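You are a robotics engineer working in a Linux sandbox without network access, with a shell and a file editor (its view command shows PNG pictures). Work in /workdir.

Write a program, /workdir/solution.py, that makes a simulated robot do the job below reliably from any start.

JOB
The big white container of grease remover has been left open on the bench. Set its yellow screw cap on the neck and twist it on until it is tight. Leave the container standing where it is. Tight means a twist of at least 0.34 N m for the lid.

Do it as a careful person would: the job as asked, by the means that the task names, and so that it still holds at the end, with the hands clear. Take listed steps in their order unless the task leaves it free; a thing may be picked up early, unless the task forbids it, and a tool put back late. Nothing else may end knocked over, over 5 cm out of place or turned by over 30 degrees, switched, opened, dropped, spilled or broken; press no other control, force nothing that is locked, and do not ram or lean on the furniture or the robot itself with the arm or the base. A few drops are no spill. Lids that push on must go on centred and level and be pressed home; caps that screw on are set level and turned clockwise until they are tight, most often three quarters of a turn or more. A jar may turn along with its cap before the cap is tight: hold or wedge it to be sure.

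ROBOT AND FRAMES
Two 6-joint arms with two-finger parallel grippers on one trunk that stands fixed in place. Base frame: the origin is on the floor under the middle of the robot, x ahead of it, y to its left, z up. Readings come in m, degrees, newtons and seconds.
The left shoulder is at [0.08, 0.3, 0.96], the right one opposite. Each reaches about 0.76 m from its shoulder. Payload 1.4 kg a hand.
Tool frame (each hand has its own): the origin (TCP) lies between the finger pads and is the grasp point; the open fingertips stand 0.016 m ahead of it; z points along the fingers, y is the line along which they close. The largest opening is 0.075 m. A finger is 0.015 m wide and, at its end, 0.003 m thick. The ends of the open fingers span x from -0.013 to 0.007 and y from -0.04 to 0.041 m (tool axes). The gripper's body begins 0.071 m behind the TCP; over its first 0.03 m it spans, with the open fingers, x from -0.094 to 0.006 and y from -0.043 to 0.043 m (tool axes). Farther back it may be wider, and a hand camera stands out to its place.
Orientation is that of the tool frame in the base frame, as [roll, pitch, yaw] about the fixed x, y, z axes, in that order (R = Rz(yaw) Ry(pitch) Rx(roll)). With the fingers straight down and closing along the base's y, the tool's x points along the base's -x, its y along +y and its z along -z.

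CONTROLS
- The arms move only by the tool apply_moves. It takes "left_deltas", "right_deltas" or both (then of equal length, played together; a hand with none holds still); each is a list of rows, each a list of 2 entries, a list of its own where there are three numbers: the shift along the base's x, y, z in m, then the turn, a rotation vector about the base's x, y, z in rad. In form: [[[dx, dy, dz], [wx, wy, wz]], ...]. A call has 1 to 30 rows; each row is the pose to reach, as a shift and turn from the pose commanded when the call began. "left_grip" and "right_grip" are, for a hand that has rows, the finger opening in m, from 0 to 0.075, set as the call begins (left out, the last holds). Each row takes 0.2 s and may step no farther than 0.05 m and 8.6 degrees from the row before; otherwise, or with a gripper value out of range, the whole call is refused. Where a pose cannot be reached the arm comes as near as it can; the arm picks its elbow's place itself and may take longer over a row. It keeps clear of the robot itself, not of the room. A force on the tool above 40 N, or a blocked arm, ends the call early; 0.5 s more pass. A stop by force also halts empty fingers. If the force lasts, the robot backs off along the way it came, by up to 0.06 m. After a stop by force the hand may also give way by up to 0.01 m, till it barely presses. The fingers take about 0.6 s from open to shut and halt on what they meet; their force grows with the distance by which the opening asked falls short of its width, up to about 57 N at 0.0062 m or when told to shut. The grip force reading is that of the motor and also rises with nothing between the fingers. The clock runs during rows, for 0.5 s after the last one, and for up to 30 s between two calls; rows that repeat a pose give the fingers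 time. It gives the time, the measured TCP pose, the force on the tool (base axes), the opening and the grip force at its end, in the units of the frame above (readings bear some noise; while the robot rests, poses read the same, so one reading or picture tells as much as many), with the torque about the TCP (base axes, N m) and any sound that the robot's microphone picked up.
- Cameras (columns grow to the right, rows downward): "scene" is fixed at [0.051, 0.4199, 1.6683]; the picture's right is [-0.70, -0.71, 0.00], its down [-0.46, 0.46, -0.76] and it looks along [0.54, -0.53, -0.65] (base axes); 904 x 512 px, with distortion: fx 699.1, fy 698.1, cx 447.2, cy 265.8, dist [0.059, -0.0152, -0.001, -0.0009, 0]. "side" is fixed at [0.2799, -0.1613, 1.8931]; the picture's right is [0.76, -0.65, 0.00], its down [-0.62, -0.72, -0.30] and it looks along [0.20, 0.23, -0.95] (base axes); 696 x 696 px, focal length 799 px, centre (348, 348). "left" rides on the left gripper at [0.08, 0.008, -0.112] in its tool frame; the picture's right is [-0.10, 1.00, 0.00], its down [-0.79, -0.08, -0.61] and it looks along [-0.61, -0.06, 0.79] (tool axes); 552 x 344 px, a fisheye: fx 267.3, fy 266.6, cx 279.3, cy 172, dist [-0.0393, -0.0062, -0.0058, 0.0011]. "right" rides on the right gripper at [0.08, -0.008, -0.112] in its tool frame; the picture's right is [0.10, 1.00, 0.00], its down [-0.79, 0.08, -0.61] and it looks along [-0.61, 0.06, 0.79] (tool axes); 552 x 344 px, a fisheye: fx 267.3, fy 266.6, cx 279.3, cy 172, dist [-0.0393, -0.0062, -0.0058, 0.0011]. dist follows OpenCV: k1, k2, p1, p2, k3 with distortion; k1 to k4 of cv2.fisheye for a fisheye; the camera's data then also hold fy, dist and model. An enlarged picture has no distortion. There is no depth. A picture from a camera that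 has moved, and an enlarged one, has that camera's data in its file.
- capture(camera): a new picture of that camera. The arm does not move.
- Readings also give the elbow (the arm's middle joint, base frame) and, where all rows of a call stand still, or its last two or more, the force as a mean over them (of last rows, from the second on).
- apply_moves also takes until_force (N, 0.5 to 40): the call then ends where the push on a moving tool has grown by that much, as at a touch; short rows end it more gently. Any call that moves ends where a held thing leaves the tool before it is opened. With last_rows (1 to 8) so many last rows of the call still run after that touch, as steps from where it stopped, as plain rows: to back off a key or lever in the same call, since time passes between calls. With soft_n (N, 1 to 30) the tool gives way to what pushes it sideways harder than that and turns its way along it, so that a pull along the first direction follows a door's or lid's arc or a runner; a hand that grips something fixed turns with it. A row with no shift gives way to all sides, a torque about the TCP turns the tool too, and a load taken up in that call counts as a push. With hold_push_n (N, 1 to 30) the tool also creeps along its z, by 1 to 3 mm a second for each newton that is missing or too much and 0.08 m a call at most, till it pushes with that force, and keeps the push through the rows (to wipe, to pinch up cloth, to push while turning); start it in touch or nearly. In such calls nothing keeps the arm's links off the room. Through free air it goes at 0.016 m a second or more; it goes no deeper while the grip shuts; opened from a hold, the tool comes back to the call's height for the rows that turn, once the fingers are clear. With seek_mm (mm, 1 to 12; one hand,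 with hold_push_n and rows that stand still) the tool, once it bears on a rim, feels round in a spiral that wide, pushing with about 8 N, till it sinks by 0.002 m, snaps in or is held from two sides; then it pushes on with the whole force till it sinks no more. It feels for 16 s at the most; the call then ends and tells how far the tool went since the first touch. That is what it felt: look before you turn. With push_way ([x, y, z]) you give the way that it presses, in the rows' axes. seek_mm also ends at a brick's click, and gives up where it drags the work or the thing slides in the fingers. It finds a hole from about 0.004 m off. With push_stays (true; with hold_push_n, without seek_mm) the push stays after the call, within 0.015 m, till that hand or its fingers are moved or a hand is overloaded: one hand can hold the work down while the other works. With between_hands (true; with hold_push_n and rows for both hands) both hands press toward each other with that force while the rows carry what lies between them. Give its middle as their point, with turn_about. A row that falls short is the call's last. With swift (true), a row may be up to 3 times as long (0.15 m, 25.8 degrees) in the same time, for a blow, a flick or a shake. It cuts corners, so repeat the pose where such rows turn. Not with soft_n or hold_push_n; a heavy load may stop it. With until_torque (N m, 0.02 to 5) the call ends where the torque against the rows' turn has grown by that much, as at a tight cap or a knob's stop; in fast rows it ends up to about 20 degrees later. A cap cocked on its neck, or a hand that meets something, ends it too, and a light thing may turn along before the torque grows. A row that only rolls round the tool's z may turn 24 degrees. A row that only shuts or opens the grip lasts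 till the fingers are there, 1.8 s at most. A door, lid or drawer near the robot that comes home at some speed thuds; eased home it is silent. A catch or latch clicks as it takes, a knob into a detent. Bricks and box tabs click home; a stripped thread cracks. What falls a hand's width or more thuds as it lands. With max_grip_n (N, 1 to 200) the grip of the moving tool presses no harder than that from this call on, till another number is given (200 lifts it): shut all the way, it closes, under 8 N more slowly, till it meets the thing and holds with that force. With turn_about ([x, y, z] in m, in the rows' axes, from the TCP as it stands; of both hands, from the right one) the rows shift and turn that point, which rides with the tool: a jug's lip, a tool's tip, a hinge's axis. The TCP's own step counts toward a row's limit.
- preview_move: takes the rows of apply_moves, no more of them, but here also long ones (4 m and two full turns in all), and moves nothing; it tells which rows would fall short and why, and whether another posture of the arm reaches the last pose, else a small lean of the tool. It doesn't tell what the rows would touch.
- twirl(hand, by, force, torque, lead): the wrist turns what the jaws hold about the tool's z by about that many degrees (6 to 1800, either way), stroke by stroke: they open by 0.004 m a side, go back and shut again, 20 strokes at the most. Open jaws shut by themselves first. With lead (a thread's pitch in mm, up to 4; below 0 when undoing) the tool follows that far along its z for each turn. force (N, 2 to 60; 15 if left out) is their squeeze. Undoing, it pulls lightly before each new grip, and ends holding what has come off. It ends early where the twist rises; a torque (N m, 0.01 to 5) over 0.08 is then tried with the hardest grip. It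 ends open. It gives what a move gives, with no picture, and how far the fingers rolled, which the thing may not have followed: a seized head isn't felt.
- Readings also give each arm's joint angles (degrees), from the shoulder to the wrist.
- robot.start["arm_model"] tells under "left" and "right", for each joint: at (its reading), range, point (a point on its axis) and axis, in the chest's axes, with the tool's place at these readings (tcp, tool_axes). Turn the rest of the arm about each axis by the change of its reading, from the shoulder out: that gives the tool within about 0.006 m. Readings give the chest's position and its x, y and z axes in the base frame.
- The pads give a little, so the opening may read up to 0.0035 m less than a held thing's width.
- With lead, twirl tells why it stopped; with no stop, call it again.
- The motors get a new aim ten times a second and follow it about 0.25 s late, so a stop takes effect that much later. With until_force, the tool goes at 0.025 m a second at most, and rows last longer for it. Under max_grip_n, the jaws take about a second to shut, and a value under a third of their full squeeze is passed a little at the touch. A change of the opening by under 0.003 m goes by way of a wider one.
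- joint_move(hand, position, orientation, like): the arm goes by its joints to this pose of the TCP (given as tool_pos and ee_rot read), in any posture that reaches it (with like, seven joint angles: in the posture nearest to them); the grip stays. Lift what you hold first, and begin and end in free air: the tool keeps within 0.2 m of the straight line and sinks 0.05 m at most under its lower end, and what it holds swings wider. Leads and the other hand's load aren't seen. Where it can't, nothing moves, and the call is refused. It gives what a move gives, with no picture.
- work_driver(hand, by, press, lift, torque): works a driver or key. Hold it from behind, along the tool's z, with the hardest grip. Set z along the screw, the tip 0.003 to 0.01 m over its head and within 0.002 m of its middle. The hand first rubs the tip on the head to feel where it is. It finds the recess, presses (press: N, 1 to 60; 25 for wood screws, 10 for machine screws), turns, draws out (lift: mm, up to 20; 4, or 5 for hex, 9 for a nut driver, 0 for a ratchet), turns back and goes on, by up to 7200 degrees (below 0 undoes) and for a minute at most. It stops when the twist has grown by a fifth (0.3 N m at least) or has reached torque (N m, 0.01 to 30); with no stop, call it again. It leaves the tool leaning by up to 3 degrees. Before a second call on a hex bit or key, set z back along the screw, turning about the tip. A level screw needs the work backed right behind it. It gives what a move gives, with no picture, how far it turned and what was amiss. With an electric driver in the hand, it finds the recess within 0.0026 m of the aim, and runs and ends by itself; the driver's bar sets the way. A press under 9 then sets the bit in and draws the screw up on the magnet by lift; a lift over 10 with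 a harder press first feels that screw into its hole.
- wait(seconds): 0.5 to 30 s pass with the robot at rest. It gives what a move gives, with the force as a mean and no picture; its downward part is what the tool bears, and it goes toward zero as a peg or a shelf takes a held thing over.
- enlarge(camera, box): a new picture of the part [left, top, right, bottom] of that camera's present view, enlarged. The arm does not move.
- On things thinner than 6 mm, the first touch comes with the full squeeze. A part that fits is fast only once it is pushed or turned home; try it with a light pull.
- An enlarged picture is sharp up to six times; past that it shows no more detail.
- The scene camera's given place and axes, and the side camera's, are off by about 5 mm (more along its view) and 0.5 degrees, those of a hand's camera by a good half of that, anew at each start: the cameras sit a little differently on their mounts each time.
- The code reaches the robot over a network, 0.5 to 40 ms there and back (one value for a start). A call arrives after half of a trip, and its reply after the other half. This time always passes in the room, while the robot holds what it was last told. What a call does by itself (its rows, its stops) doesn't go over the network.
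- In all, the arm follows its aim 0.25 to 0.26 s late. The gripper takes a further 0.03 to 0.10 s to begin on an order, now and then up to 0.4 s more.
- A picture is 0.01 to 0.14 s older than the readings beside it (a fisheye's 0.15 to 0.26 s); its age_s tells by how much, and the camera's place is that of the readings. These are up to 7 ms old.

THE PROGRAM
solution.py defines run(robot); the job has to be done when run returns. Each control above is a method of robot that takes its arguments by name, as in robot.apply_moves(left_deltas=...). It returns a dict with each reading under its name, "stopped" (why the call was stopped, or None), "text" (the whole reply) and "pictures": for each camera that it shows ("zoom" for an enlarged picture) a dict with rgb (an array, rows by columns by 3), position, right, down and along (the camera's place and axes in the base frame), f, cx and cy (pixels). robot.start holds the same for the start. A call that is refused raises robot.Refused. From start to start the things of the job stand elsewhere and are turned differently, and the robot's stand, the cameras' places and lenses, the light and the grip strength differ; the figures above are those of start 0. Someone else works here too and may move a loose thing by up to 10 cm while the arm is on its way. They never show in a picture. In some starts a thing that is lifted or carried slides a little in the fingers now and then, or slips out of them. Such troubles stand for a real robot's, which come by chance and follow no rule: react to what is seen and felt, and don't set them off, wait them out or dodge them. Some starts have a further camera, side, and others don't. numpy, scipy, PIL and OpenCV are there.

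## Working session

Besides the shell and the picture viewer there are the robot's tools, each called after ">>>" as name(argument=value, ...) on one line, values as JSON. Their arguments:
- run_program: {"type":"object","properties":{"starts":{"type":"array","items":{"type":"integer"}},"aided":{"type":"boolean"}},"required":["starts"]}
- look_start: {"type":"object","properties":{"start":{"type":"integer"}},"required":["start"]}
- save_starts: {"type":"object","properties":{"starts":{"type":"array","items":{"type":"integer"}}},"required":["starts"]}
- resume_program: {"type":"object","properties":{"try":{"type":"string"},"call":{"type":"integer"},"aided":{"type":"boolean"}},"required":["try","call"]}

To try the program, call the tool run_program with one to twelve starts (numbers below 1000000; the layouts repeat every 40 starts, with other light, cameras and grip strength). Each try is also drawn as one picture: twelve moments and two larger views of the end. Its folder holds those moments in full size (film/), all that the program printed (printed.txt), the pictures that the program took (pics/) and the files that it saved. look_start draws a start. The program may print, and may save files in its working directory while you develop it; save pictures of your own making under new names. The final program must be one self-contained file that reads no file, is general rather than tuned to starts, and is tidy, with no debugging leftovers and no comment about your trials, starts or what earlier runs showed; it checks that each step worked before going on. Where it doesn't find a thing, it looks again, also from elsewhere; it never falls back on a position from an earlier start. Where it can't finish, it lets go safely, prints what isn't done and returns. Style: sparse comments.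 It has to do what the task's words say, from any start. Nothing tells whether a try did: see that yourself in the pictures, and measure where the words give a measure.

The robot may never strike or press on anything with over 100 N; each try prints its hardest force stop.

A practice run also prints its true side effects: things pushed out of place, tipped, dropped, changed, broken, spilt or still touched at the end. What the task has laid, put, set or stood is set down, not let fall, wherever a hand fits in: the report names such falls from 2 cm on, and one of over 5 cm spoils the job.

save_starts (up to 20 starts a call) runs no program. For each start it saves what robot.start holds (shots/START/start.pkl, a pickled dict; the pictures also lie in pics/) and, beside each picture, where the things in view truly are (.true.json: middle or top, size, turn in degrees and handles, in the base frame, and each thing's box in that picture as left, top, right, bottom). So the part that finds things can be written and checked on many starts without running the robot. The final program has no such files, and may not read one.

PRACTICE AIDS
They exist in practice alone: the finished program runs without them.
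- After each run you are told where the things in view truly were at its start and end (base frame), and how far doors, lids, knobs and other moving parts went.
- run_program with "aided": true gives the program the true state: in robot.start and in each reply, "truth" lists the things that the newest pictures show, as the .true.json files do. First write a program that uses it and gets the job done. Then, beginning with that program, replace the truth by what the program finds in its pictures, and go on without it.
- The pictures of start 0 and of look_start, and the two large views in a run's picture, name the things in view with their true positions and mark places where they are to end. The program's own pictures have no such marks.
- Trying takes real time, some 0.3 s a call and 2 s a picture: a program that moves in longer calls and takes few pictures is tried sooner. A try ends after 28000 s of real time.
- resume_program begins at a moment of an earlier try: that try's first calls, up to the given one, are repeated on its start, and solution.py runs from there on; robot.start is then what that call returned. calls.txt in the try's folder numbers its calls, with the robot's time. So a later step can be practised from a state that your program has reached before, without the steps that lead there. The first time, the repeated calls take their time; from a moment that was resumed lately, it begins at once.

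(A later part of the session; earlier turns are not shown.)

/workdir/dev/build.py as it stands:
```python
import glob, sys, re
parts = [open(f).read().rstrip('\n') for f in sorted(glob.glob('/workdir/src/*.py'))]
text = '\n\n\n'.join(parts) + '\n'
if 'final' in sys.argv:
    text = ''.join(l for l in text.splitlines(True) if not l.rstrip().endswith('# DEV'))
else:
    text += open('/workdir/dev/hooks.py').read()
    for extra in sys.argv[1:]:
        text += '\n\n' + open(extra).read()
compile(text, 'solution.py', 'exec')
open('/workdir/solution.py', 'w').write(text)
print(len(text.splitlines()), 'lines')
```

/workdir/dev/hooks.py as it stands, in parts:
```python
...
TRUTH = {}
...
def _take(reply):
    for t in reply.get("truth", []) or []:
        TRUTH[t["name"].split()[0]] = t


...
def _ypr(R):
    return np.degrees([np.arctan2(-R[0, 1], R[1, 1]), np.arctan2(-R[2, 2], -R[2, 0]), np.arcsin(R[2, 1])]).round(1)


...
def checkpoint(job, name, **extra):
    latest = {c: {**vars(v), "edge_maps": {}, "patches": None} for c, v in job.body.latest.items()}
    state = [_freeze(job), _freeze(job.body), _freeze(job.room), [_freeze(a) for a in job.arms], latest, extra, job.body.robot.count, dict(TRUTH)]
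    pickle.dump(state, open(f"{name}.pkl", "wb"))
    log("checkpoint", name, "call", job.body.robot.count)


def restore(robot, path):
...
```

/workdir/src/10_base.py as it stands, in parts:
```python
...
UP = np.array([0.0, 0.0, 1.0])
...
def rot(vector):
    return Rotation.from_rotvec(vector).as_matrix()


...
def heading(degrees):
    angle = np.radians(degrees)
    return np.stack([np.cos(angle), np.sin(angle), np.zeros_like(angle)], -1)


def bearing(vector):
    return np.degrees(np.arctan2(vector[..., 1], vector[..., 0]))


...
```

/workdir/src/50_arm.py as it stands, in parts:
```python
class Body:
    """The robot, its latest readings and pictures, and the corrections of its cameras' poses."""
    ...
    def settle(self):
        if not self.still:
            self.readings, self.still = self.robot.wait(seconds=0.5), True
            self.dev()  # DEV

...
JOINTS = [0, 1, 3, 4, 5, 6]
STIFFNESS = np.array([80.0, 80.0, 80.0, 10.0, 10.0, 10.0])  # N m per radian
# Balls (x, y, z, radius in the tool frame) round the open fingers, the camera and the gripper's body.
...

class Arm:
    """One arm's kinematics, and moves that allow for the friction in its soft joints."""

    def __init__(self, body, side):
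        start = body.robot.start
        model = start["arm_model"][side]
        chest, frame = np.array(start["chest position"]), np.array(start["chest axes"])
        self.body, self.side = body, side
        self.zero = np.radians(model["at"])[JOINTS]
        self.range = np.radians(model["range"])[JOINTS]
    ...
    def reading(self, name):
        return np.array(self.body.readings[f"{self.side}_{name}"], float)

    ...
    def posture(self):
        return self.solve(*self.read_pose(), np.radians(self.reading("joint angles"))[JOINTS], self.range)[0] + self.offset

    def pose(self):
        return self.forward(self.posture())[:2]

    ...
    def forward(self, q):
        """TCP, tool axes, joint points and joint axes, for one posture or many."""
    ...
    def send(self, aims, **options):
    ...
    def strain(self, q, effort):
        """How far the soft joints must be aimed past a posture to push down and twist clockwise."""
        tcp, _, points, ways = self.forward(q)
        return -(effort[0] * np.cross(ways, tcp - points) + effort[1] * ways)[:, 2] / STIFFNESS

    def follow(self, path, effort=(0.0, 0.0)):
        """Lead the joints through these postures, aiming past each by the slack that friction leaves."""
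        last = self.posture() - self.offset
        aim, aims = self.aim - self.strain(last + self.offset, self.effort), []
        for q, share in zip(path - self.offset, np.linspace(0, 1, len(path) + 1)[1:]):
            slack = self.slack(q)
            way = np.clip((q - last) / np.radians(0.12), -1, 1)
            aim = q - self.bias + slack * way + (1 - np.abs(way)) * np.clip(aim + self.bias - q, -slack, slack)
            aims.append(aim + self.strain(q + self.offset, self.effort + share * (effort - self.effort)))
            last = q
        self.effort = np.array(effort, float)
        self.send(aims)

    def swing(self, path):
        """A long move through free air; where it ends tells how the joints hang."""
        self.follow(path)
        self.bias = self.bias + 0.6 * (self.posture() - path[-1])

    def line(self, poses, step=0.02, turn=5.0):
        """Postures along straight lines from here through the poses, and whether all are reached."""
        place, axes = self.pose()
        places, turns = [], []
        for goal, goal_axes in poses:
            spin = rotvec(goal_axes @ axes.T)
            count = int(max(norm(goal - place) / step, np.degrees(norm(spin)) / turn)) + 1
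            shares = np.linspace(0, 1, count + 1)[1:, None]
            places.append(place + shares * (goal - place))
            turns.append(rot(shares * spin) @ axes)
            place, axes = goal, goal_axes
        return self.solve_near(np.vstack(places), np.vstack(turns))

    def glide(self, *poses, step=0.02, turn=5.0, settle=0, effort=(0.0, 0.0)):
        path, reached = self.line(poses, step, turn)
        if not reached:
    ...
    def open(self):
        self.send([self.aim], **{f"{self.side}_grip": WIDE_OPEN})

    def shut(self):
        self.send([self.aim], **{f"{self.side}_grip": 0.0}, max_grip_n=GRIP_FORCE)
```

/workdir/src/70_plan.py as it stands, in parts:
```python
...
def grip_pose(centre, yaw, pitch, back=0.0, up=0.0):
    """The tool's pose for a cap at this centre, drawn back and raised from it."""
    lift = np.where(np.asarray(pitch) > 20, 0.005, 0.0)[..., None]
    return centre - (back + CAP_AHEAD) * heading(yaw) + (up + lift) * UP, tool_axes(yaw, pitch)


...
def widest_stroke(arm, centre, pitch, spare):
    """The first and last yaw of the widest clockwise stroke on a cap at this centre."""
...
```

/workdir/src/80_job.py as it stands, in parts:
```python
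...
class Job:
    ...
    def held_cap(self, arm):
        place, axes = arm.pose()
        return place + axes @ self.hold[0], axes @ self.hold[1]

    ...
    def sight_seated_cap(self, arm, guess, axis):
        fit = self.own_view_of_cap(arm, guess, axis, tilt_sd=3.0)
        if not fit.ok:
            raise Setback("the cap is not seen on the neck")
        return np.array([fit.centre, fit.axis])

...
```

```bash
cd /workdir; cut -c1-200 runs/$(ls runs | tail -1)/printed.txt
```

```text
  > own left True 0.53 [0.7512 0.1115 1.086 ] d [-1.7 -0.5 -0.5] tilt [-0.3 -2. ] 
  > own left True 0.51 [0.7521 0.1128 1.0845] d [  2.    1.6 -10.7] tilt [ 1.  -3.8] 
  > own left True 0.64 [0.7551 0.1092 1.0839] d [ 6.1 -2.2 -7.9] tilt [-1.4 -1.8] 
shut t113 yaw[10.1  0.6  1.8] aim-q[ 0.1  0.5 -1.2  0.7 -0.1 -0.1] F[-5.3  3.4  0. ] Mz-0.03 rel195 jug[0.754, 0.102] y78.0 t0 z1.078  
stroke t116 yaw[-40.5   0.7   4.7] aim-q[-0.   1.6 -0.4  1.5  0.1 -0.6] F[-17.4   3.6  -1.7] Mz0.12 rel144 jug[0.755, 0.102] y78.0 t0 z1.078  
  > own left True 0.56 [0.7515 0.1107 1.086 ] d [ 2.9 -1.1  1.1] tilt [ 1.3 -3.4] 
  > own left True 0.53 [0.7566 0.1084 1.0839] d [ 3.3  0.3 -0.1] tilt [-1.7 -1.2] 
shut t125 yaw[10.1  0.2  0.9] aim-q[-0.   0.5 -0.4  0.  -0.5  0.1] F[ 5.8 -2.4  3.2] Mz-0.02 rel144 jug[0.755, 0.102] y78.0 t0 z1.078  
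stroke t127 yaw[-35.3   3.2   2.3] aim-q[-0.1  1.2 -1.9  0.3 -0.2 -1. ] F[-16.7   2.8  -4.9] Mz0.12 rel98 jug[0.755, 0.102] y78.0 t0 z1.078  
  > own left True 0.52 [0.7503 0.1088 1.0844] d [ 2.6 -2.7  1.5] tilt [ 1.4 -4.8] 
  > own left True 0.57 [0.7571 0.1087 1.0841] d [ 3.2  0.5 -4.5] tilt [-2.  -0.7] 
shut t136 yaw[10.5 -0.5  0.4] aim-q[ 0.   0.5  0.1 -0.  -0.5  0.3] F[-2.8  1.3  0. ] Mz-0.03 rel100 jug[0.755, 0.102] y78.0 t0 z1.077  
  > checkpoint tight call 156
push 0 t138 yaw[10.4 -0.5  0.4] aim-q[ 0.1  0.6 -0.  -0.1 -0.3  0.2] F[-4.2  1.6  0.5] Mz0.00 rel100 jug[0.755, 0.102] y78.0 t0 z1.077  
  8 ff0.00 t139 yaw[ 9.3 -0.3  0.6] aim-q[-0.2 -1.5  1.4 -0.9 -1.9 -0.3] F[13.2 -5.5  3. ] Mz0.09 rel99 jug[0.755, 0.102] y78.0 t0 z1.077  
  6 ff0.02 t140 yaw[ 7.3 -0.2  0.6] aim-q[-0.2 -1.2  0.9 -0.7 -2.  -0.6] F[10.3 -4.6  1.5] Mz0.09 rel97 jug[0.755, 0.102] y78.0 t0 z1.077  
  4 ff0.03 t141 yaw[5.2 0.1 0.7] aim-q[-0.2 -0.9  0.5 -1.  -2.  -0.8] F[13.2 -5.6  2.9] Mz0.14 rel95 jug[0.755, 0.102] y78.0 t0 z1.077  
  2 ff0.06 t141 yaw[2.7 0.3 0.8] aim-q[-0.1 -1.   0.8 -1.4 -1.6 -1. ] F[ 6.9 -3.8  0.7] Mz0.09 rel93 jug[0.755, 0.102] y78.0 t0 z1.078  
  -0 ff0.05 t142 yaw[1.  0.3 0.8] aim-q[-0.1 -0.9  0.6 -1.2 -1.8 -1.2] F[ 5.7 -2.8  1.1] Mz0.07 rel91 jug[0.755, 0.102] y78.0 t0 z1.077  
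  -2 ff0.04 t143 yaw[-1.   0.3  0.8] aim-q[-0.1 -1.   0.8 -1.1 -1.7 -1.3] F[ 8.1 -3.3  2.4] Mz0.06 rel89 jug[0.755, 0.102] y78.0 t0 z1.078  
  -4 ff0.03 t144 yaw[-3.   0.2  0.8] aim-q[-0.1 -0.7 -0.  -0.5 -1.7 -1.5] F[ 9.2 -3.8  2.8] Mz0.07 rel87 jug[0.755, 0.102] y78.0 t0 z1.077  
push 3 t145 yaw[-2.9  0.5  0.6] aim-q[-0.1  0.6  1.   3.4 -0.6 -0.4] F[ 5.3 -2.   3.2] Mz-0.08 rel88 jug[0.755, 0.102] y78.0 t0 z1.077  
  -6 ff0.03 t146 yaw[-5.2  0.6  0.8] aim-q[-0.1  0.7  0.9  3.5 -1.5 -1.7] F[ 6.9 -3.   3.9] Mz0.04 rel86 jug[0.755, 0.102] y78.0 t0 z1.077  
  -8 ff0.01 t146 yaw[-6.9  0.6  0.8] aim-q[-0.2  0.8  0.5  3.9 -1.7 -1.9] F[ 3.4 -1.8  3.1] Mz0.14 rel84 jug[0.755, 0.102] y78.0 t0 z1.077  
  -10 ff0.05 t147 yaw[-9.1  0.8  0.8] aim-q[-0.1  1.  -0.   4.2 -1.7 -2.1] F[-3.3 -0.1  0.4] Mz0.09 rel82 jug[0.755, 0.102] y78.0 t0 z1.077  
  -12 ff0.05 t148 yaw[-11.6   1.    0.8] aim-q[ 0.1  0.4  0.6  3.8 -1.  -2.3] F[ 0.8 -0.9  1.6] Mz0.12 rel79 jug[0.756, 0.102] y78.0 t0 z1.078  
push 6 t149 yaw[-11.7   1.4   0.7] aim-q[ 0.1  1.9  1.7  7.5 -0.6 -0.3] F[ 5.7 -1.4  5.2] Mz0.03 rel79 jug[0.755, 0.102] y78.0 t0 z1.077  
  -14 ff0.06 t150 yaw[-13.6   1.8   1. ] aim-q[-0.1  2.1  2.   7.1 -1.2 -2.3] F[-3.6  0.9  3.8] Mz0.03 rel78 jug[0.755, 0.102] y78.0 t0 z1.077  
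  -16 ff0.02 t150 yaw[-15.6   2.3   1. ] aim-q[ 0.   3.1  1.4  6.4 -1.  -2.3] F[-9.7  2.3  3.5] Mz0.12 rel76 jug[0.755, 0.102] y78.0 t0 z1.077  
  -18 ff0.05 t151 yaw[-17.7   2.3   1. ] aim-q[ 0.1  3.6  1.5  6.6 -0.9 -2.5] F[-1.8  1.   5.7] Mz0.12 rel74 jug[0.755, 0.102] y78.0 t0 z1.077  
  -20 ff0.06 t152 yaw[-19.9   2.5   1. ] aim-q[ 0.   3.6  1.4  6.7 -0.9 -2.6] F[-11.3   3.6   2.8] Mz0.08 rel72 jug[0.755, 0.102] y78.0 t0 z1.077  
  -22 ff0.05 t153 yaw[-22.2   2.5   1.1] aim-q[ 0.1  3.7  1.3  6.9 -0.4 -2.6] F[-10.6   3.2   3.7] Mz0.05 rel70 jug[0.755, 0.102] y78.0 t0 z1.077  
  -24 ff0.03 t153 yaw[-23.7   2.6   1.2] aim-q[-0.   3.9  0.7  7.7 -0.8 -2.6] F[-9.3  2.7  4.1] Mz0.03 rel68 jug[0.755, 0.102] y78.0 t0 z1.077  
  -26 ff0.01 t154 yaw[-26.    3.1   1.3] aim-q[ 0.1  3.6  1.5  7.  -0.2 -2.6] F[-12.5   3.3   3.9] Mz0.07 rel66 jug[0.755, 0.102] y78.0 t0 z1.077  
  -28 ff0.02 t155 yaw[-27.8   3.2   1.2] aim-q[-0.   3.7  1.3  6.7 -0.6 -2.7] F[-5.5  1.2  5. ] Mz0.03 rel64 jug[0.755, 0.102] y78.0 t0 z1.077  
push 0 t156 yaw[-27.7   3.    1.1] aim-q[ 0.2  0.9 -0.2 -1.  -0.1 -0.3] F[-18.    4.3   0.6] Mz0.05 rel64 jug[0.755, 0.102] y78.0 t0 z1.077  
  -30 ff0.00 t157 yaw[-30.    2.8   1.5] aim-q[ 0.2  0.9 -1.  -0.5 -0.1 -2.8] F[-11.1   1.7  -0.1] Mz0.02 rel63 jug[0.755, 0.102] y77.0 t0 z1.077  
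  -32 ff0.00 t158 yaw[-31.7   3.1   1.6] aim-q[ 0.   0.7 -0.5 -0.6 -0.6 -2.8] F[-17.8   3.6  -0.4] Mz0.11 rel61 jug[0.755, 0.102] y77.0 t0 z1.077  
  -34 ff0.03 t158 yaw[-33.7   3.2   1.6] aim-q[ 0.   0.8 -0.6 -0.2 -0.7 -3. ] F[-10.5   2.7  -0.7] Mz0.02 rel59 jug[0.755, 0.102] y77.0 t0 z1.077  
  -36 ff0.00 t159 yaw[-35.5   3.3   1.7] aim-q[-0.   0.8 -0.9  0.2 -0.8 -3. ] F[-11.2   1.7   0.5] Mz0.01 rel58 jug[0.755, 0.102] y77.0 t0 z1.077  
open t161 yaw[-35.6   3.2   1.4] aim-q[ 0.1  0.6 -0.5  0.  -0.1 -0.5] F[-6.3  1.4 -1.6] Mz0.06 rel58 jug[0.755, 0.102] y77.0 t0 z1.077  
```

```bash
cd /workdir; python - <<'EOF'
p='src/50_arm.py'; s=open(p).read()
old=s[s.index('    def follow(self, path'):s.index('    def swing(')]
new='''    def follow(self, path, effort=(0.0, 0.0)):
        """Lead the joints through these postures, aiming past each by the slack that friction leaves."""
        last = self.posture()
        path = eased(np.vstack([last, path]))
        lead = self.aim - self.strain(last, self.effort) - (last - self.offset - self.bias)
        aims = []
        for q, share in zip(path, np.linspace(0, 1, len(path) + 1)[1:]):
            slack = self.slack(q)
            way = np.clip((q - last) / np.radians(0.12), -1, 1)
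            lead = slack * way + (1 - np.abs(way)) * np.clip(lead + last - q, -slack, slack)
            aims.append(q - self.offset - self.bias + lead + self.strain(q, self.effort + share * (effort - self.effort)))
            last = q
        self.effort = np.array(effort, float)
        self.send(aims)

    def relax(self, change=0.0):
        """Aim the joints at where they stand, or that little way from it."""
        aim = self.posture() - self.offset - self.bias + change + self.slack(self.posture()) * np.sign(change)
        count = 2 + int(self.effort[0])
        self.effort = np.zeros(2)
        self.send(np.linspace(self.aim, aim, count + 1)[1:])

    def trim_height(self, height):
        """Set the TCP's height by the wrist, which is far more exact than the joints before it."""
        for _ in range(4):
            self.body.settle()
            tcp, _, points, ways = self.forward(self.posture())
            if abs(height - tcp[2]) < 0.002:
                return True
            self.relax(np.eye(6)[3] * (height - tcp[2]) / np.cross(ways[3], tcp - points[3])[2])
        return False

'''
s=s.replace(old,new)
s=s.replace('''class Arm:
''','''def eased(path):
    """The path after its first point, begun and ended slowly so that the arm does not ring."""
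    at = np.cumsum(np.convolve(np.ones(len(path) - 1), np.ones(EASE) / EASE))
    return np.column_stack([np.interp(at, np.arange(len(path)), column) for column in path.T])


class Arm:
''')
s=s.replace("STIFFNESS =","EASE = 4\nSTIFFNESS =")
open(p,'w').write(s)
EOF
cat > dev/x5.py <<'EOF'
def run(robot):
    global EASE
    job, e = restore(robot, "/workdir/runs/020_start5/seated.pkl")
    arm, yaw, pitch = job.arms[e["k"]], e["yaw"], e["pitch"]
    body = job.body
    Body.dev = lambda self, arguments=None: _take(self.readings)
    F = np.column_stack([heading(yaw), heading(yaw + 90), UP])
    arm.relax()
    p0, R0 = arm.pose()
    true0 = np.array(TRUTH["lid"]["centre"])
    arm.glide((p0 + 0.03 * UP, R0))
    for EASE in (1, 4, 6):
        print("EASE", EASE)
        for goal in ((0, 0, 36), (0, 0, 28), (2, 0, 28), (0, 0, 28), (0, 2, 28), (-3, 0, 30), (0, 0, 48), (0, 0, 28), (-50, 0, 45), (0, 0, 32)):
            g = p0 + F @ goal * 1e-3
            arm.glide((g, R0))
            s = ""
            for k in range(3):
                if k:
                    body.still = False; body.settle()
                s += f" read{((arm.pose()[0] - g) @ F * 1e3).round(1)} true{((np.array(TRUTH['lid']['centre']) - true0 - (g - p0)) @ F * 1e3).round().astype(int)}"
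            print(goal, s, "pitch", (_ypr(arm.pose()[1]) - _ypr(R0)).round(1), flush=True)
EOF
python dev/build.py dev/x5.py
```

```text
1375 lines
```

>>> resume_program(try="020_start5", call=116, aided=true)

```text
start 5: the program ran to its end; ended at 207 s after 92 calls; force stops 0; side effects: degreaser/cap is still touched; picture: runs/024_start5/film.png
truly, at the start (base frame, m): grease remover container middle [0.754, 0.102, 0.941], turned 78.0 degrees; lid middle [0.63, 0.033, 0.811], turned -90.0 degrees; tool drawer middle [0.703, -0.13, 0.687], slid to 0.0 (shut 0.0, open 0.36)
truly, at the end (base frame, m): grease remover container middle [0.754, 0.102, 0.941], turned 78.0 degrees; lid middle [0.754, 0.102, 1.115], turned -88.0 degrees; height gauge lever middle [0.948, 0.007, 0.938], turned to -0.0 degrees (shut 0.0, open 60.0); gauge platen middle [0.95, 0.05, 0.838], slid to -0.0 (shut 0.0, open 0.055); height gauge middle [0.97, 0.05, 0.905], turned -90.0 degrees; height gauge zero button middle [1.035, 0.095, 0.839], slid to -0.0 (shut 0.0, open 0.004); rubber stamp middle [0.97, -0.095, 0.839], turned -90.0 degrees; inspection pad middle [0.862, -0.15, 0.804], turned -87.0 degrees
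truly, parts that move: tool drawer slides from 0 (shut) to 360 (open) mm: 0 at the start, 0 to 0 on the way, 0 at the end; height gauge lever turns from 0 (shut) to 60 (open) degrees: -0 at the start, -0 to -0 on the way, -0 at the end; gauge platen slides from 0 (shut) to 55 (open) mm: -0 at the start, -0 to -0 on the way, -0 at the end; height gauge zero button slides from 0 (shut) to 4 (open) mm: -0 at the start, -0 to -0 on the way, -0 at the end; gauge start button slides from 0 (shut) to 4 (open) mm: -0 at the start, -0 to -0 on the way, -0 at the end
d[ 0.1 -0.5  2.7] true[0 1 4] read[ 0.1 -0.5  3.4] true[0 1 4] read[ 0.1 -0.5  3.4] true[0 1 4] pitch [ 0.  -0.7 -0.1]
(0, 0, 28)  read[ 0.5  0.1 -1.8] true[ 0  0 -3] read[ 0.6  0.3 -2.3] true[ 0  0 -3] read[ 0.6  0.3 -2.3] true[ 0  0 -3] pitch [ 0.   0.2 -0.1]
(0, 2, 28)  read[ 0.3 -0.8 -3.1] true[ 1 -2 -4] read[ 0.4 -0.7 -3.2] true[ 1 -2 -4] read[ 0.4 -0.7 -3. ] true[ 1 -2 -3] pitch [ 0.   0.1 -0.1]
(-3, 0, 30)  read[ 0.2 -1.3 -1.7] true[ 0  0 -2] read[ 0.  -0.3 -1.3] true[ 0  0 -2] read[-0.  -0.3 -1.2] true[ 0  0 -2] pitch [ 0.   0.1 -0.1]
(0, 0, 48)  read[ 0.9 -1.5 -4. ] true[-1  0 -5] read[ 0.8 -0.6 -0.2] true[-1  1 -1] read[ 0.8 -0.7 -0.1] true[-1  1 -1] pitch [ 0.  -0.3 -0.1]
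(0, 0, 28)  read[ 0.4  0.7 -1.1] true[ 0  0 -1] read[ 0.2  0.1 -0.7] true[ 0  0 -1] read[ 0.2  0.1 -0.6] true[ 0  0 -1] pitch [-0.1  0.1 -0.1]
(-50, 0, 45)  read[ 0.6 -0.5 -2.3] true[ 1  1 -3] read[ 0.6 -0.5 -2.3] true[ 1  1 -3] read[ 0.6 -0.5 -2.2] true[ 1  1 -3] pitch [ 0.   0.2 -0.1]
(0, 0, 32)  read[-0.3  0.2  0.8] true[0 0 2] read[-0.4 -0.1  3.6] true[0 0 4] read[-0.3 -0.1  3.7] true[0 0 4] pitch [-0.1 -0.7  0.1]
EASE 6
(0, 0, 36)  read[0.2 0.1 4.1] true[0 0 5] read[0.1 0.2 4.4] true[0 0 5] read[0.1 0.2 4.4] true[0 0 5] pitch [ 0.  -0.9  0.1]
(0, 0, 28)  read[ 0.4 -0.5 -1.7] true[ 1  0 -3] read[ 0.5 -0.5 -1.9] true[ 1  0 -3] read[ 0.4 -0.5 -1.9] true[ 0  0 -3] pitch [ 0.  -0.1  0. ]
(2, 0, 28)  read[ 0.4 -0.   3.4] true[0 1 4] read[ 0.5 -0.1  3.5] true[0 1 4] read[ 0.5 -0.1  3.6] true[0 1 4] pitch [ 0. -1.  0.]
(0, 0, 28)  read[ 0.5 -1.  -2.7] true[ 1  0 -3] read[ 0.3  0.2 -2.2] true[ 0  0 -3] read[ 0.3  0.2 -2.2] true[ 0  0 -3] pitch [-0.1  0.1 -0.1]
(0, 2, 28)  read[-0.7 -0.5  5.7] true[ 0 -2  5] read[-0.7 -0.4  5.7] true[ 0 -2  5] read[-0.7 -0.4  5.8] true[ 0 -2  5] pitch [ 0.1 -0.6  0. ]
(-3, 0, 30)  read[-0.4 -0.3 -0.9] true[ 0  0 -2] read[-0.3 -0.4 -1. ] true[ 0  0 -2] read[-0.3 -0.4 -1. ] true[ 0  0 -2] pitch [-0.1 -0.1  0. ]
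(0, 0, 48)  read[-0.   0.1  2.1] true[-2  0  2] read[-0.2 -0.1  2.4] true[-2  0  2] read[-0.1 -0.   2.5] true[-2  0  3] pitch [ 0.  -0.7  0. ]
(0, 0, 28)  read[ 0.4  0.4 -1.4] true[ 0  0 -2] read[ 0.4  0.4 -1.3] true[ 0  0 -2] read[ 0.4  0.4 -1.3] true[ 0  0 -2] pitch [ 0.   0.1 -0.1]
(-50, 0, 45)  read[ 0.8 -0.4 -0.2] true[ 1  1 -1] read[ 0.9 -0.4 -0.6] true[ 1  1 -1] read[ 0.9 -0.4 -0.6] true[ 1  1 -1] pitch [0. 0. 0.]
(0, 0, 32)  read[0.5 0.4 4.2] true[0 0 5] read[0.4 0.3 4.6] true[0 0 5] read[0.4 0.3 4.7] true[0 0 5] pitch [ 0.  -0.7  0. ]
```

```bash
cd /workdir; cut -c1-220 runs/$(ls runs | tail -1)/printed.txt
```

```text
EASE 1
(0, 0, 36)  read[-0.1  0.   4.2] true[0 0 5] read[-0.   0.1  3.9] true[0 0 5] read[0.1 0.1 3.9] true[0 0 5] pitch [ 0.  -0.8 -0.2]
(0, 0, 28)  read[ 0.2 -0.5 -6.7] true[ 1  0 -7] read[ 0.2 -0.6 -6.4] true[ 1  0 -7] read[ 0.1 -0.6 -6.2] true[ 1  0 -7] pitch [-0.1  0.5  0. ]
(2, 0, 28)  read[-0.4 -0.5  5.1] true[-1  0  7] read[-0.3 -0.7  6. ] true[-1  0  7] read[-0.3 -0.7  5.9] true[-1  0  7] pitch [ 0. -1.  0.]
(0, 0, 28)  read[ 0.5 -0.3 -6.9] true[ 1  0 -8] read[ 0.6 -0.1 -7.1] true[ 1  0 -8] read[ 0.5 -0.1 -7. ] true[ 1  0 -8] pitch [-0.1  0.8  0. ]
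(0, 2, 28)  read[-0.6 -0.6  2.7] true[ 0 -2  2] read[-0.6 -0.5  2.7] true[ 0 -2  2] read[-0.7 -0.4  2.8] true[ 0 -2  2] pitch [ 0.  -0.3  0. ]
(-3, 0, 30)  read[-0.7 -1.7  1.6] true[0 0 1] read[-0.7 -1.7  0.3] true[0 0 0] read[-0.7 -1.7  0.3] true[0 0 0] pitch [-0.1 -0.1  0. ]
(0, 0, 48)  read[-2.6  0.8 17.6] true[-2  0  0] read[-2.   0.7  6.1] true[-3  0  7] read[-1.9  0.7  6.2] true[-3  0  7] pitch [ 0. -1.  0.]
(0, 0, 28)  read[ 0.7 -0.5  1.7] true[1 0 1] read[ 0.6 -0.2 -2.1] true[ 1  0 -3] read[ 0.5 -0.2 -2.1] true[ 1  0 -3] pitch [-0.1  0.2  0. ]
(-50, 0, 45)  read[-1.2  0.6 10.3] true[ 0  0 12] read[-1.3  0.5  7.8] true[-1  0  8] read[-1.3  0.5  7.7] true[-1  0  8] pitch [ 0.  -0.8  0. ]
(0, 0, 32)  read[ 0.5 -0.2 -0. ] true[  1   0 -14] read[ 0.2 -0.1 -3.1] true[ 0  0 -3] read[ 0.3 -0.1 -3. ] true[ 0  0 -3] pitch [-0.1  0.   0. ]
EASE 4
(0, 0, 36)  read[-0.2 -1.4  3.3] true[0 0 4] read[-0.2 -1.2  4.4] true[-1  0  5] read[-0.2 -1.3  4.5] true[-1  0  5] pitch [-0.1 -0.7  0. ]
(0, 0, 28)  read[0.2 0.5 0.1] true[ 0  0 -1] read[ 0.3  0.5 -0.2] true[ 0  0 -1] read[ 0.3  0.5 -0.1] true[ 0  0 -1] pitch [-0.1  0.   0.1]
(2, 0, 28)  read[ 0.1 -0.5  2.7] true[0 1 4] read[ 0.1 -0.5  3.4] true[0 1 4] read[ 0.1 -0.5  3.4] true[0 1 4] pitch [ 0.  -0.7 -0.1]
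(0, 0, 28)  read[ 0.5  0.1 -1.8] true[ 0  0 -3] read[ 0.6  0.3 -2.3] true[ 0  0 -3] read[ 0.6  0.3 -2.3] true[ 0  0 -3] pitch [ 0.   0.2 -0.1]
(0, 2, 28)  read[ 0.3 -0.8 -3.1] true[ 1 -2 -4] read[ 0.4 -0.7 -3.2] true[ 1 -2 -4] read[ 0.4 -0.7 -3. ] true[ 1 -2 -3] pitch [ 0.   0.1 -0.1]
(-3, 0, 30)  read[ 0.2 -1.3 -1.7] true[ 0  0 -2] read[ 0.  -0.3 -1.3] true[ 0  0 -2] read[-0.  -0.3 -1.2] true[ 0  0 -2] pitch [ 0.   0.1 -0.1]
(0, 0, 48)  read[ 0.9 -1.5 -4. ] true[-1  0 -5] read[ 0.8 -0.6 -0.2] true[-1  1 -1] read[ 0.8 -0.7 -0.1] true[-1  1 -1] pitch [ 0.  -0.3 -0.1]
(0, 0, 28)  read[ 0.4  0.7 -1.1] true[ 0  0 -1] read[ 0.2  0.1 -0.7] true[ 0  0 -1] read[ 0.2  0.1 -0.6] true[ 0  0 -1] pitch [-0.1  0.1 -0.1]
(-50, 0, 45)  read[ 0.6 -0.5 -2.3] true[ 1  1 -3] read[ 0.6 -0.5 -2.3] true[ 1  1 -3] read[ 0.6 -0.5 -2.2] true[ 1  1 -3] pitch [ 0.   0.2 -0.1]
(0, 0, 32)  read[-0.3  0.2  0.8] true[0 0 2] read[-0.4 -0.1  3.6] true[0 0 4] read[-0.3 -0.1  3.7] true[0 0 4] pitch [-0.1 -0.7  0.1]
EASE 6
(0, 0, 36)  read[0.2 0.1 4.1] true[0 0 5] read[0.1 0.2 4.4] true[0 0 5] read[0.1 0.2 4.4] true[0 0 5] pitch [ 0.  -0.9  0.1]
(0, 0, 28)  read[ 0.4 -0.5 -1.7] true[ 1  0 -3] read[ 0.5 -0.5 -1.9] true[ 1  0 -3] read[ 0.4 -0.5 -1.9] true[ 0  0 -3] pitch [ 0.  -0.1  0. ]
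(2, 0, 28)  read[ 0.4 -0.   3.4] true[0 1 4] read[ 0.5 -0.1  3.5] true[0 1 4] read[ 0.5 -0.1  3.6] true[0 1 4] pitch [ 0. -1.  0.]
(0, 0, 28)  read[ 0.5 -1.  -2.7] true[ 1  0 -3] read[ 0.3  0.2 -2.2] true[ 0  0 -3] read[ 0.3  0.2 -2.2] true[ 0  0 -3] pitch [-0.1  0.1 -0.1]
(0, 2, 28)  read[-0.7 -0.5  5.7] true[ 0 -2  5] read[-0.7 -0.4  5.7] true[ 0 -2  5] read[-0.7 -0.4  5.8] true[ 0 -2  5] pitch [ 0.1 -0.6  0. ]
(-3, 0, 30)  read[-0.4 -0.3 -0.9] true[ 0  0 -2] read[-0.3 -0.4 -1. ] true[ 0  0 -2] read[-0.3 -0.4 -1. ] true[ 0  0 -2] pitch [-0.1 -0.1  0. ]
(0, 0, 48)  read[-0.   0.1  2.1] true[-2  0  2] read[-0.2 -0.1  2.4] true[-2  0  2] read[-0.1 -0.   2.5] true[-2  0  3] pitch [ 0.  -0.7  0. ]
(0, 0, 28)  read[ 0.4  0.4 -1.4] true[ 0  0 -2] read[ 0.4  0.4 -1.3] true[ 0  0 -2] read[ 0.4  0.4 -1.3] true[ 0  0 -2] pitch [ 0.   0.1 -0.1]
(-50, 0, 45)  read[ 0.8 -0.4 -0.2] true[ 1  1 -1] read[ 0.9 -0.4 -0.6] true[ 1  1 -1] read[ 0.9 -0.4 -0.6] true[ 1  1 -1] pitch [0. 0. 0.]
(0, 0, 32)  read[0.5 0.4 4.2] true[0 0 5] read[0.4 0.3 4.6] true[0 0 5] read[0.4 0.3 4.7] true[0 0 5] pitch [ 0.  -0.7  0. ]
```

```bash
cd /workdir; cat > dev/x6.py <<'EOF'
def run(robot):
    job, e = restore(robot, "/workdir/runs/020_start5/seated.pkl")
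    arm, yaw, pitch = job.arms[e["k"]], e["yaw"], e["pitch"]
    body = job.body
    def show(tag):
        o = body.readings
        q = arm.posture() - arm.offset
        L, J = TRUTH["lid"], TRUTH["grease"]
        print(f"{tag} t{o['time_s']:.0f} z{arm.pose()[0][2]:.4f} {_ypr(arm.pose()[1])} d{np.degrees(arm.aim - q - arm.strain(arm.posture(), arm.effort)).round(1)} F{np.round(o['left_contact_force']).astype(int)} Mz{o['left_moment'][2]:.2f} rel{(L['yaw']-J['yaw'])%360:.0f} jug{J['centre'][:2]} y{J['yaw']} t{J['tilt']} z{L['centre'][2]}", o["stopped"] or "", o.get("heard") or "", flush=True)
    Body.dev = lambda self, arguments=None: _take(self.readings)
    arm.relax(); arm.open()
    head = tail = job.sight_seated_cap(arm, *job.held_cap(arm))
    first, last = widest_stroke(arm, head[0], min(pitch, 5), 0.004)
    first, last = first - 2, last + 2
    def centre(at):
        return tail[0] + (head[0] - tail[0]) * (at - last) / (first - last)
    def arc(start, end):
        return [grip_pose(centre(at), at, pitch) for at in np.linspace(start, end, int(abs(end - start) / 6) + 2)]
    arm.glide(*arc(yaw, last), turn=7)
    at = last
    for stroke in range(9):
        tail = job.sight_seated_cap(arm, *tail)
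        arm.glide(*arc(at, first), turn=7)
        head = job.sight_seated_cap(arm, *head)
        arm.glide(grip_pose(head[0], first, pitch)); show("at")
        print(arm.trim_height(head[0][2])); show("trim")
        arm.shut(); show("shut")
        place, axes = arm.pose()
        hold = (head[0] - place) @ axes
        shift = axes[:, 1] * -hold[1]
        hold[1] = 0
        at = bearing(axes[:, 1]) - 90
        risen = False
        while at > last:
            at = max(at - 7, last)
            axes = arm.pose()[1]
            axes = rot(UP * np.radians(at + 90 - bearing(axes[:, 1]))) @ axes
            arm.glide((centre(at) + shift - axes @ hold, axes), turn=7.5, effort=(5, 0.05)); show(f"  {at:.0f}")
            if arm.reading("moment")[2] > 0.24:
                risen = True
                break
        if risen:
            body.still = False; body.settle(); show("rest")
            checkpoint(job, "risen", k=e["k"], head=head, tail=tail, first=first, last=last, pitch=pitch, at=at, shift=shift, hold=hold)
            return
        arm.relax(); arm.open(); show("open")
EOF
python dev/build.py dev/x6.py
```

```text
1399 lines
```

>>> resume_program(try="020_start5", call=116, aided=true)

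```text
start 5: the program crashed; ended at 130 s after 27 calls; force stops 1, the hardest at 40 N; side effects: degreaser/cap is still touched; picture: runs/025_start5/film.png
truly, at the start (base frame, m): grease remover container middle [0.754, 0.102, 0.941], turned 78.0 degrees; lid middle [0.63, 0.033, 0.811], turned -90.0 degrees; tool drawer middle [0.703, -0.13, 0.687], slid to 0.0 (shut 0.0, open 0.36)
truly, at the end (base frame, m): grease remover container middle [0.754, 0.102, 0.941], turned 78.0 degrees; lid middle [0.754, 0.102, 1.078], turned -137.0 degrees; height gauge lever middle [0.948, 0.007, 0.938], turned to -0.0 degrees (shut 0.0, open 60.0); gauge platen middle [0.95, 0.05, 0.838], slid to -0.0 (shut 0.0, open 0.055); height gauge middle [0.97, 0.05, 0.905], turned -90.0 degrees; height gauge zero button middle [1.035, 0.095, 0.839], slid to -0.0 (shut 0.0, open 0.004); rubber stamp middle [0.97, -0.095, 0.839], turned -90.0 degrees; inspection pad middle [0.862, -0.15, 0.804], turned -87.0 degrees; gauge start button middle [1.075, -0.095, 0.864], slid to -0.0 (shut 0.0, open 0.004)
truly, parts that move: tool drawer slides from 0 (shut) to 360 (open) mm: 0 at the start, 0 to 0 on the way, 0 at the end; height gauge lever turns from 0 (shut) to 60 (open) degrees: -0 at the start, -0 to -0 on the way, -0 at the end; gauge platen slides from 0 (shut) to 55 (open) mm: -0 at the start, -0 to -0 on the way, -0 at the end; height gauge zero button slides from 0 (shut) to 4 (open) mm: -0 at the start, -0 to -0 on the way, -0 at the end; gauge start button slides from 0 (shut) to 4 (open) mm: -0 at the start, -0 to -0 on the way, -0 at the end
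  > own left True 0.52 [0.7506 0.1108 1.0851] d [-2.6 -0.4 -0.1] tilt [-0.2 -1.8] 
  > own left True 0.54 [0.7517 0.1123 1.0852] d [ 1.6  2.5 -4.4] tilt [ 1.4 -3.5] 
  > own left True 0.63 [0.7556 0.1086 1.0839] d [ 6.7 -3.1 -5.8] tilt [-0.8 -1. ] 
at t113 z1.0839 [10.   1.6 -0.3] d[ 0.2  1.8 -3.2  1.9  0.3 -0.1] F[-16   7  -4] Mz-0.03 rel195 jug[0.754, 0.102] y78.0 t0 z1.078  
True
trim t118 z1.0841 [10.1  2.5  0.3] d[ 0.1 -0.5 -0.1  0.9 -0.1  0.1] F[ 5 -3  0] Mz-0.01 rel195 jug[0.754, 0.102] y78.0 t0 z1.078  
shut t120 z1.0772 [9.1 3.5 0.7] d[ 0.2  0.2 -2.1  1.   1.  -0. ] F[-11   5   0] Mz0.08 rel194 jug[0.754, 0.102] y78.0 t0 z1.078  
  2 t121 z1.0461 [2.6 8.4 2.4] d[-0.1 -1.3 -1.7 -3.4 -0.7 -0.5] F[10 -6  5] Mz0.13 rel188 jug[0.754, 0.102] y78.0 t0 z1.078  
  -5 t123 z1.0726 [-3.9  8.8  1.6] d[-0.2  0.9 -1.8  0.4 -1.3 -1.2] F[-8  2  2] Mz0.11 rel181 jug[0.755, 0.102] y78.0 t0 z1.079  
  -12 t124 z1.0732 [-11.5  10.1   1.7] d[-0.1 -0.5 -0.5 -1.6 -0.7 -0.2] F[-8  2  1] Mz0.11 rel173 jug[0.754, 0.102] y78.0 t0 z1.078  
  -19 t126 z1.0736 [-18.8  10.8   1.9] d[-0.1  0.6 -0.8 -0.3 -0.4  0.1] F[ 4 -1  9] Mz0.09 rel165 jug[0.755, 0.102] y78.0 t0 z1.078  
  -26 t127 z1.0815 [-25.6  10.    2.4] d[-0.1  0.1  0.4  0.3 -0.6  0.1] F[-9  2  3] Mz0.05 rel158 jug[0.754, 0.102] y78.0 t0 z1.078  
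  -33 t128 z1.0769 [-32.2   9.    2.7] d[-0.2  1.4 -3.3  2.9 -0.9 -0.4] F[-6  1  2] Mz0.06 rel152 jug[0.753, 0.102] y78.0 t1 z1.078  
Traceback (most recent call last):
  File "solution.py", line 1391, in run
    arm.glide((centre(at) + shift - axes @ hold, axes), turn=7.5, effort=(5, 0.05)); show(f"  {at:.0f}")
    ~~~~~~~~~^^^^^^^^^^^^^^^^^^^^^^^^^^^^^^^^^^^^^^^^^^^^^^^^^^^^^^^^^^^^^^^^^^^^^^
  File "solution.py", line 723, in glide
    self.follow(path, effort)
    ~~~~~~~~~~~^^^^^^^^^^^^^^
  File "solution.py", line 682, in follow
    self.send(aims)
    ~~~~~~~~~^^^^^^
  File "solution.py", line 662, in send
    raise Setback(reply["stopped"])
<run_path>.Setback: stopped in row 5 (left hand): the force on the tool passed its limit at 40 N (the readings are from after the stop); the commanded pose is now the measured one
```

```bash
cd /workdir; cut -c1-200 runs/$(ls runs | tail -1)/printed.txt
```

```text
  > own left True 0.52 [0.7506 0.1108 1.0851] d [-2.6 -0.4 -0.1] tilt [-0.2 -1.8] 
  > own left True 0.54 [0.7517 0.1123 1.0852] d [ 1.6  2.5 -4.4] tilt [ 1.4 -3.5] 
  > own left True 0.63 [0.7556 0.1086 1.0839] d [ 6.7 -3.1 -5.8] tilt [-0.8 -1. ] 
at t113 z1.0839 [10.   1.6 -0.3] d[ 0.2  1.8 -3.2  1.9  0.3 -0.1] F[-16   7  -4] Mz-0.03 rel195 jug[0.754, 0.102] y78.0 t0 z1.078  
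True
trim t118 z1.0841 [10.1  2.5  0.3] d[ 0.1 -0.5 -0.1  0.9 -0.1  0.1] F[ 5 -3  0] Mz-0.01 rel195 jug[0.754, 0.102] y78.0 t0 z1.078  
shut t120 z1.0772 [9.1 3.5 0.7] d[ 0.2  0.2 -2.1  1.   1.  -0. ] F[-11   5   0] Mz0.08 rel194 jug[0.754, 0.102] y78.0 t0 z1.078  
  2 t121 z1.0461 [2.6 8.4 2.4] d[-0.1 -1.3 -1.7 -3.4 -0.7 -0.5] F[10 -6  5] Mz0.13 rel188 jug[0.754, 0.102] y78.0 t0 z1.078  
  -5 t123 z1.0726 [-3.9  8.8  1.6] d[-0.2  0.9 -1.8  0.4 -1.3 -1.2] F[-8  2  2] Mz0.11 rel181 jug[0.755, 0.102] y78.0 t0 z1.079  
  -12 t124 z1.0732 [-11.5  10.1   1.7] d[-0.1 -0.5 -0.5 -1.6 -0.7 -0.2] F[-8  2  1] Mz0.11 rel173 jug[0.754, 0.102] y78.0 t0 z1.078  
  -19 t126 z1.0736 [-18.8  10.8   1.9] d[-0.1  0.6 -0.8 -0.3 -0.4  0.1] F[ 4 -1  9] Mz0.09 rel165 jug[0.755, 0.102] y78.0 t0 z1.078  
  -26 t127 z1.0815 [-25.6  10.    2.4] d[-0.1  0.1  0.4  0.3 -0.6  0.1] F[-9  2  3] Mz0.05 rel158 jug[0.754, 0.102] y78.0 t0 z1.078  
  -33 t128 z1.0769 [-32.2   9.    2.7] d[-0.2  1.4 -3.3  2.9 -0.9 -0.4] F[-6  1  2] Mz0.06 rel152 jug[0.753, 0.102] y78.0 t1 z1.078  
Traceback (most recent call last):
  File "solution.py", line 1391, in run
    arm.glide((centre(at) + shift - axes @ hold, axes), turn=7.5, effort=(5, 0.05)); show(f"  {at:.0f}")
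    ~~~~~~~~~^^^^^^^^^^^^^^^^^^^^^^^^^^^^^^^^^^^^^^^^^^^^^^^^^^^^^^^^^^^^^^^^^^^^^^
  File "solution.py", line 723, in glide
    self.follow(path, effort)
    ~~~~~~~~~~~^^^^^^^^^^^^^^
  File "solution.py", line 682, in follow
    self.send(aims)
    ~~~~~~~~~^^^^^^
  File "solution.py", line 662, in send
    raise Setback(reply["stopped"])
<run_path>.Setback: stopped in row 5 (left hand): the force on the tool passed its limit at 40 N (the readings are from after the stop); the commanded pose is now the measured one
```

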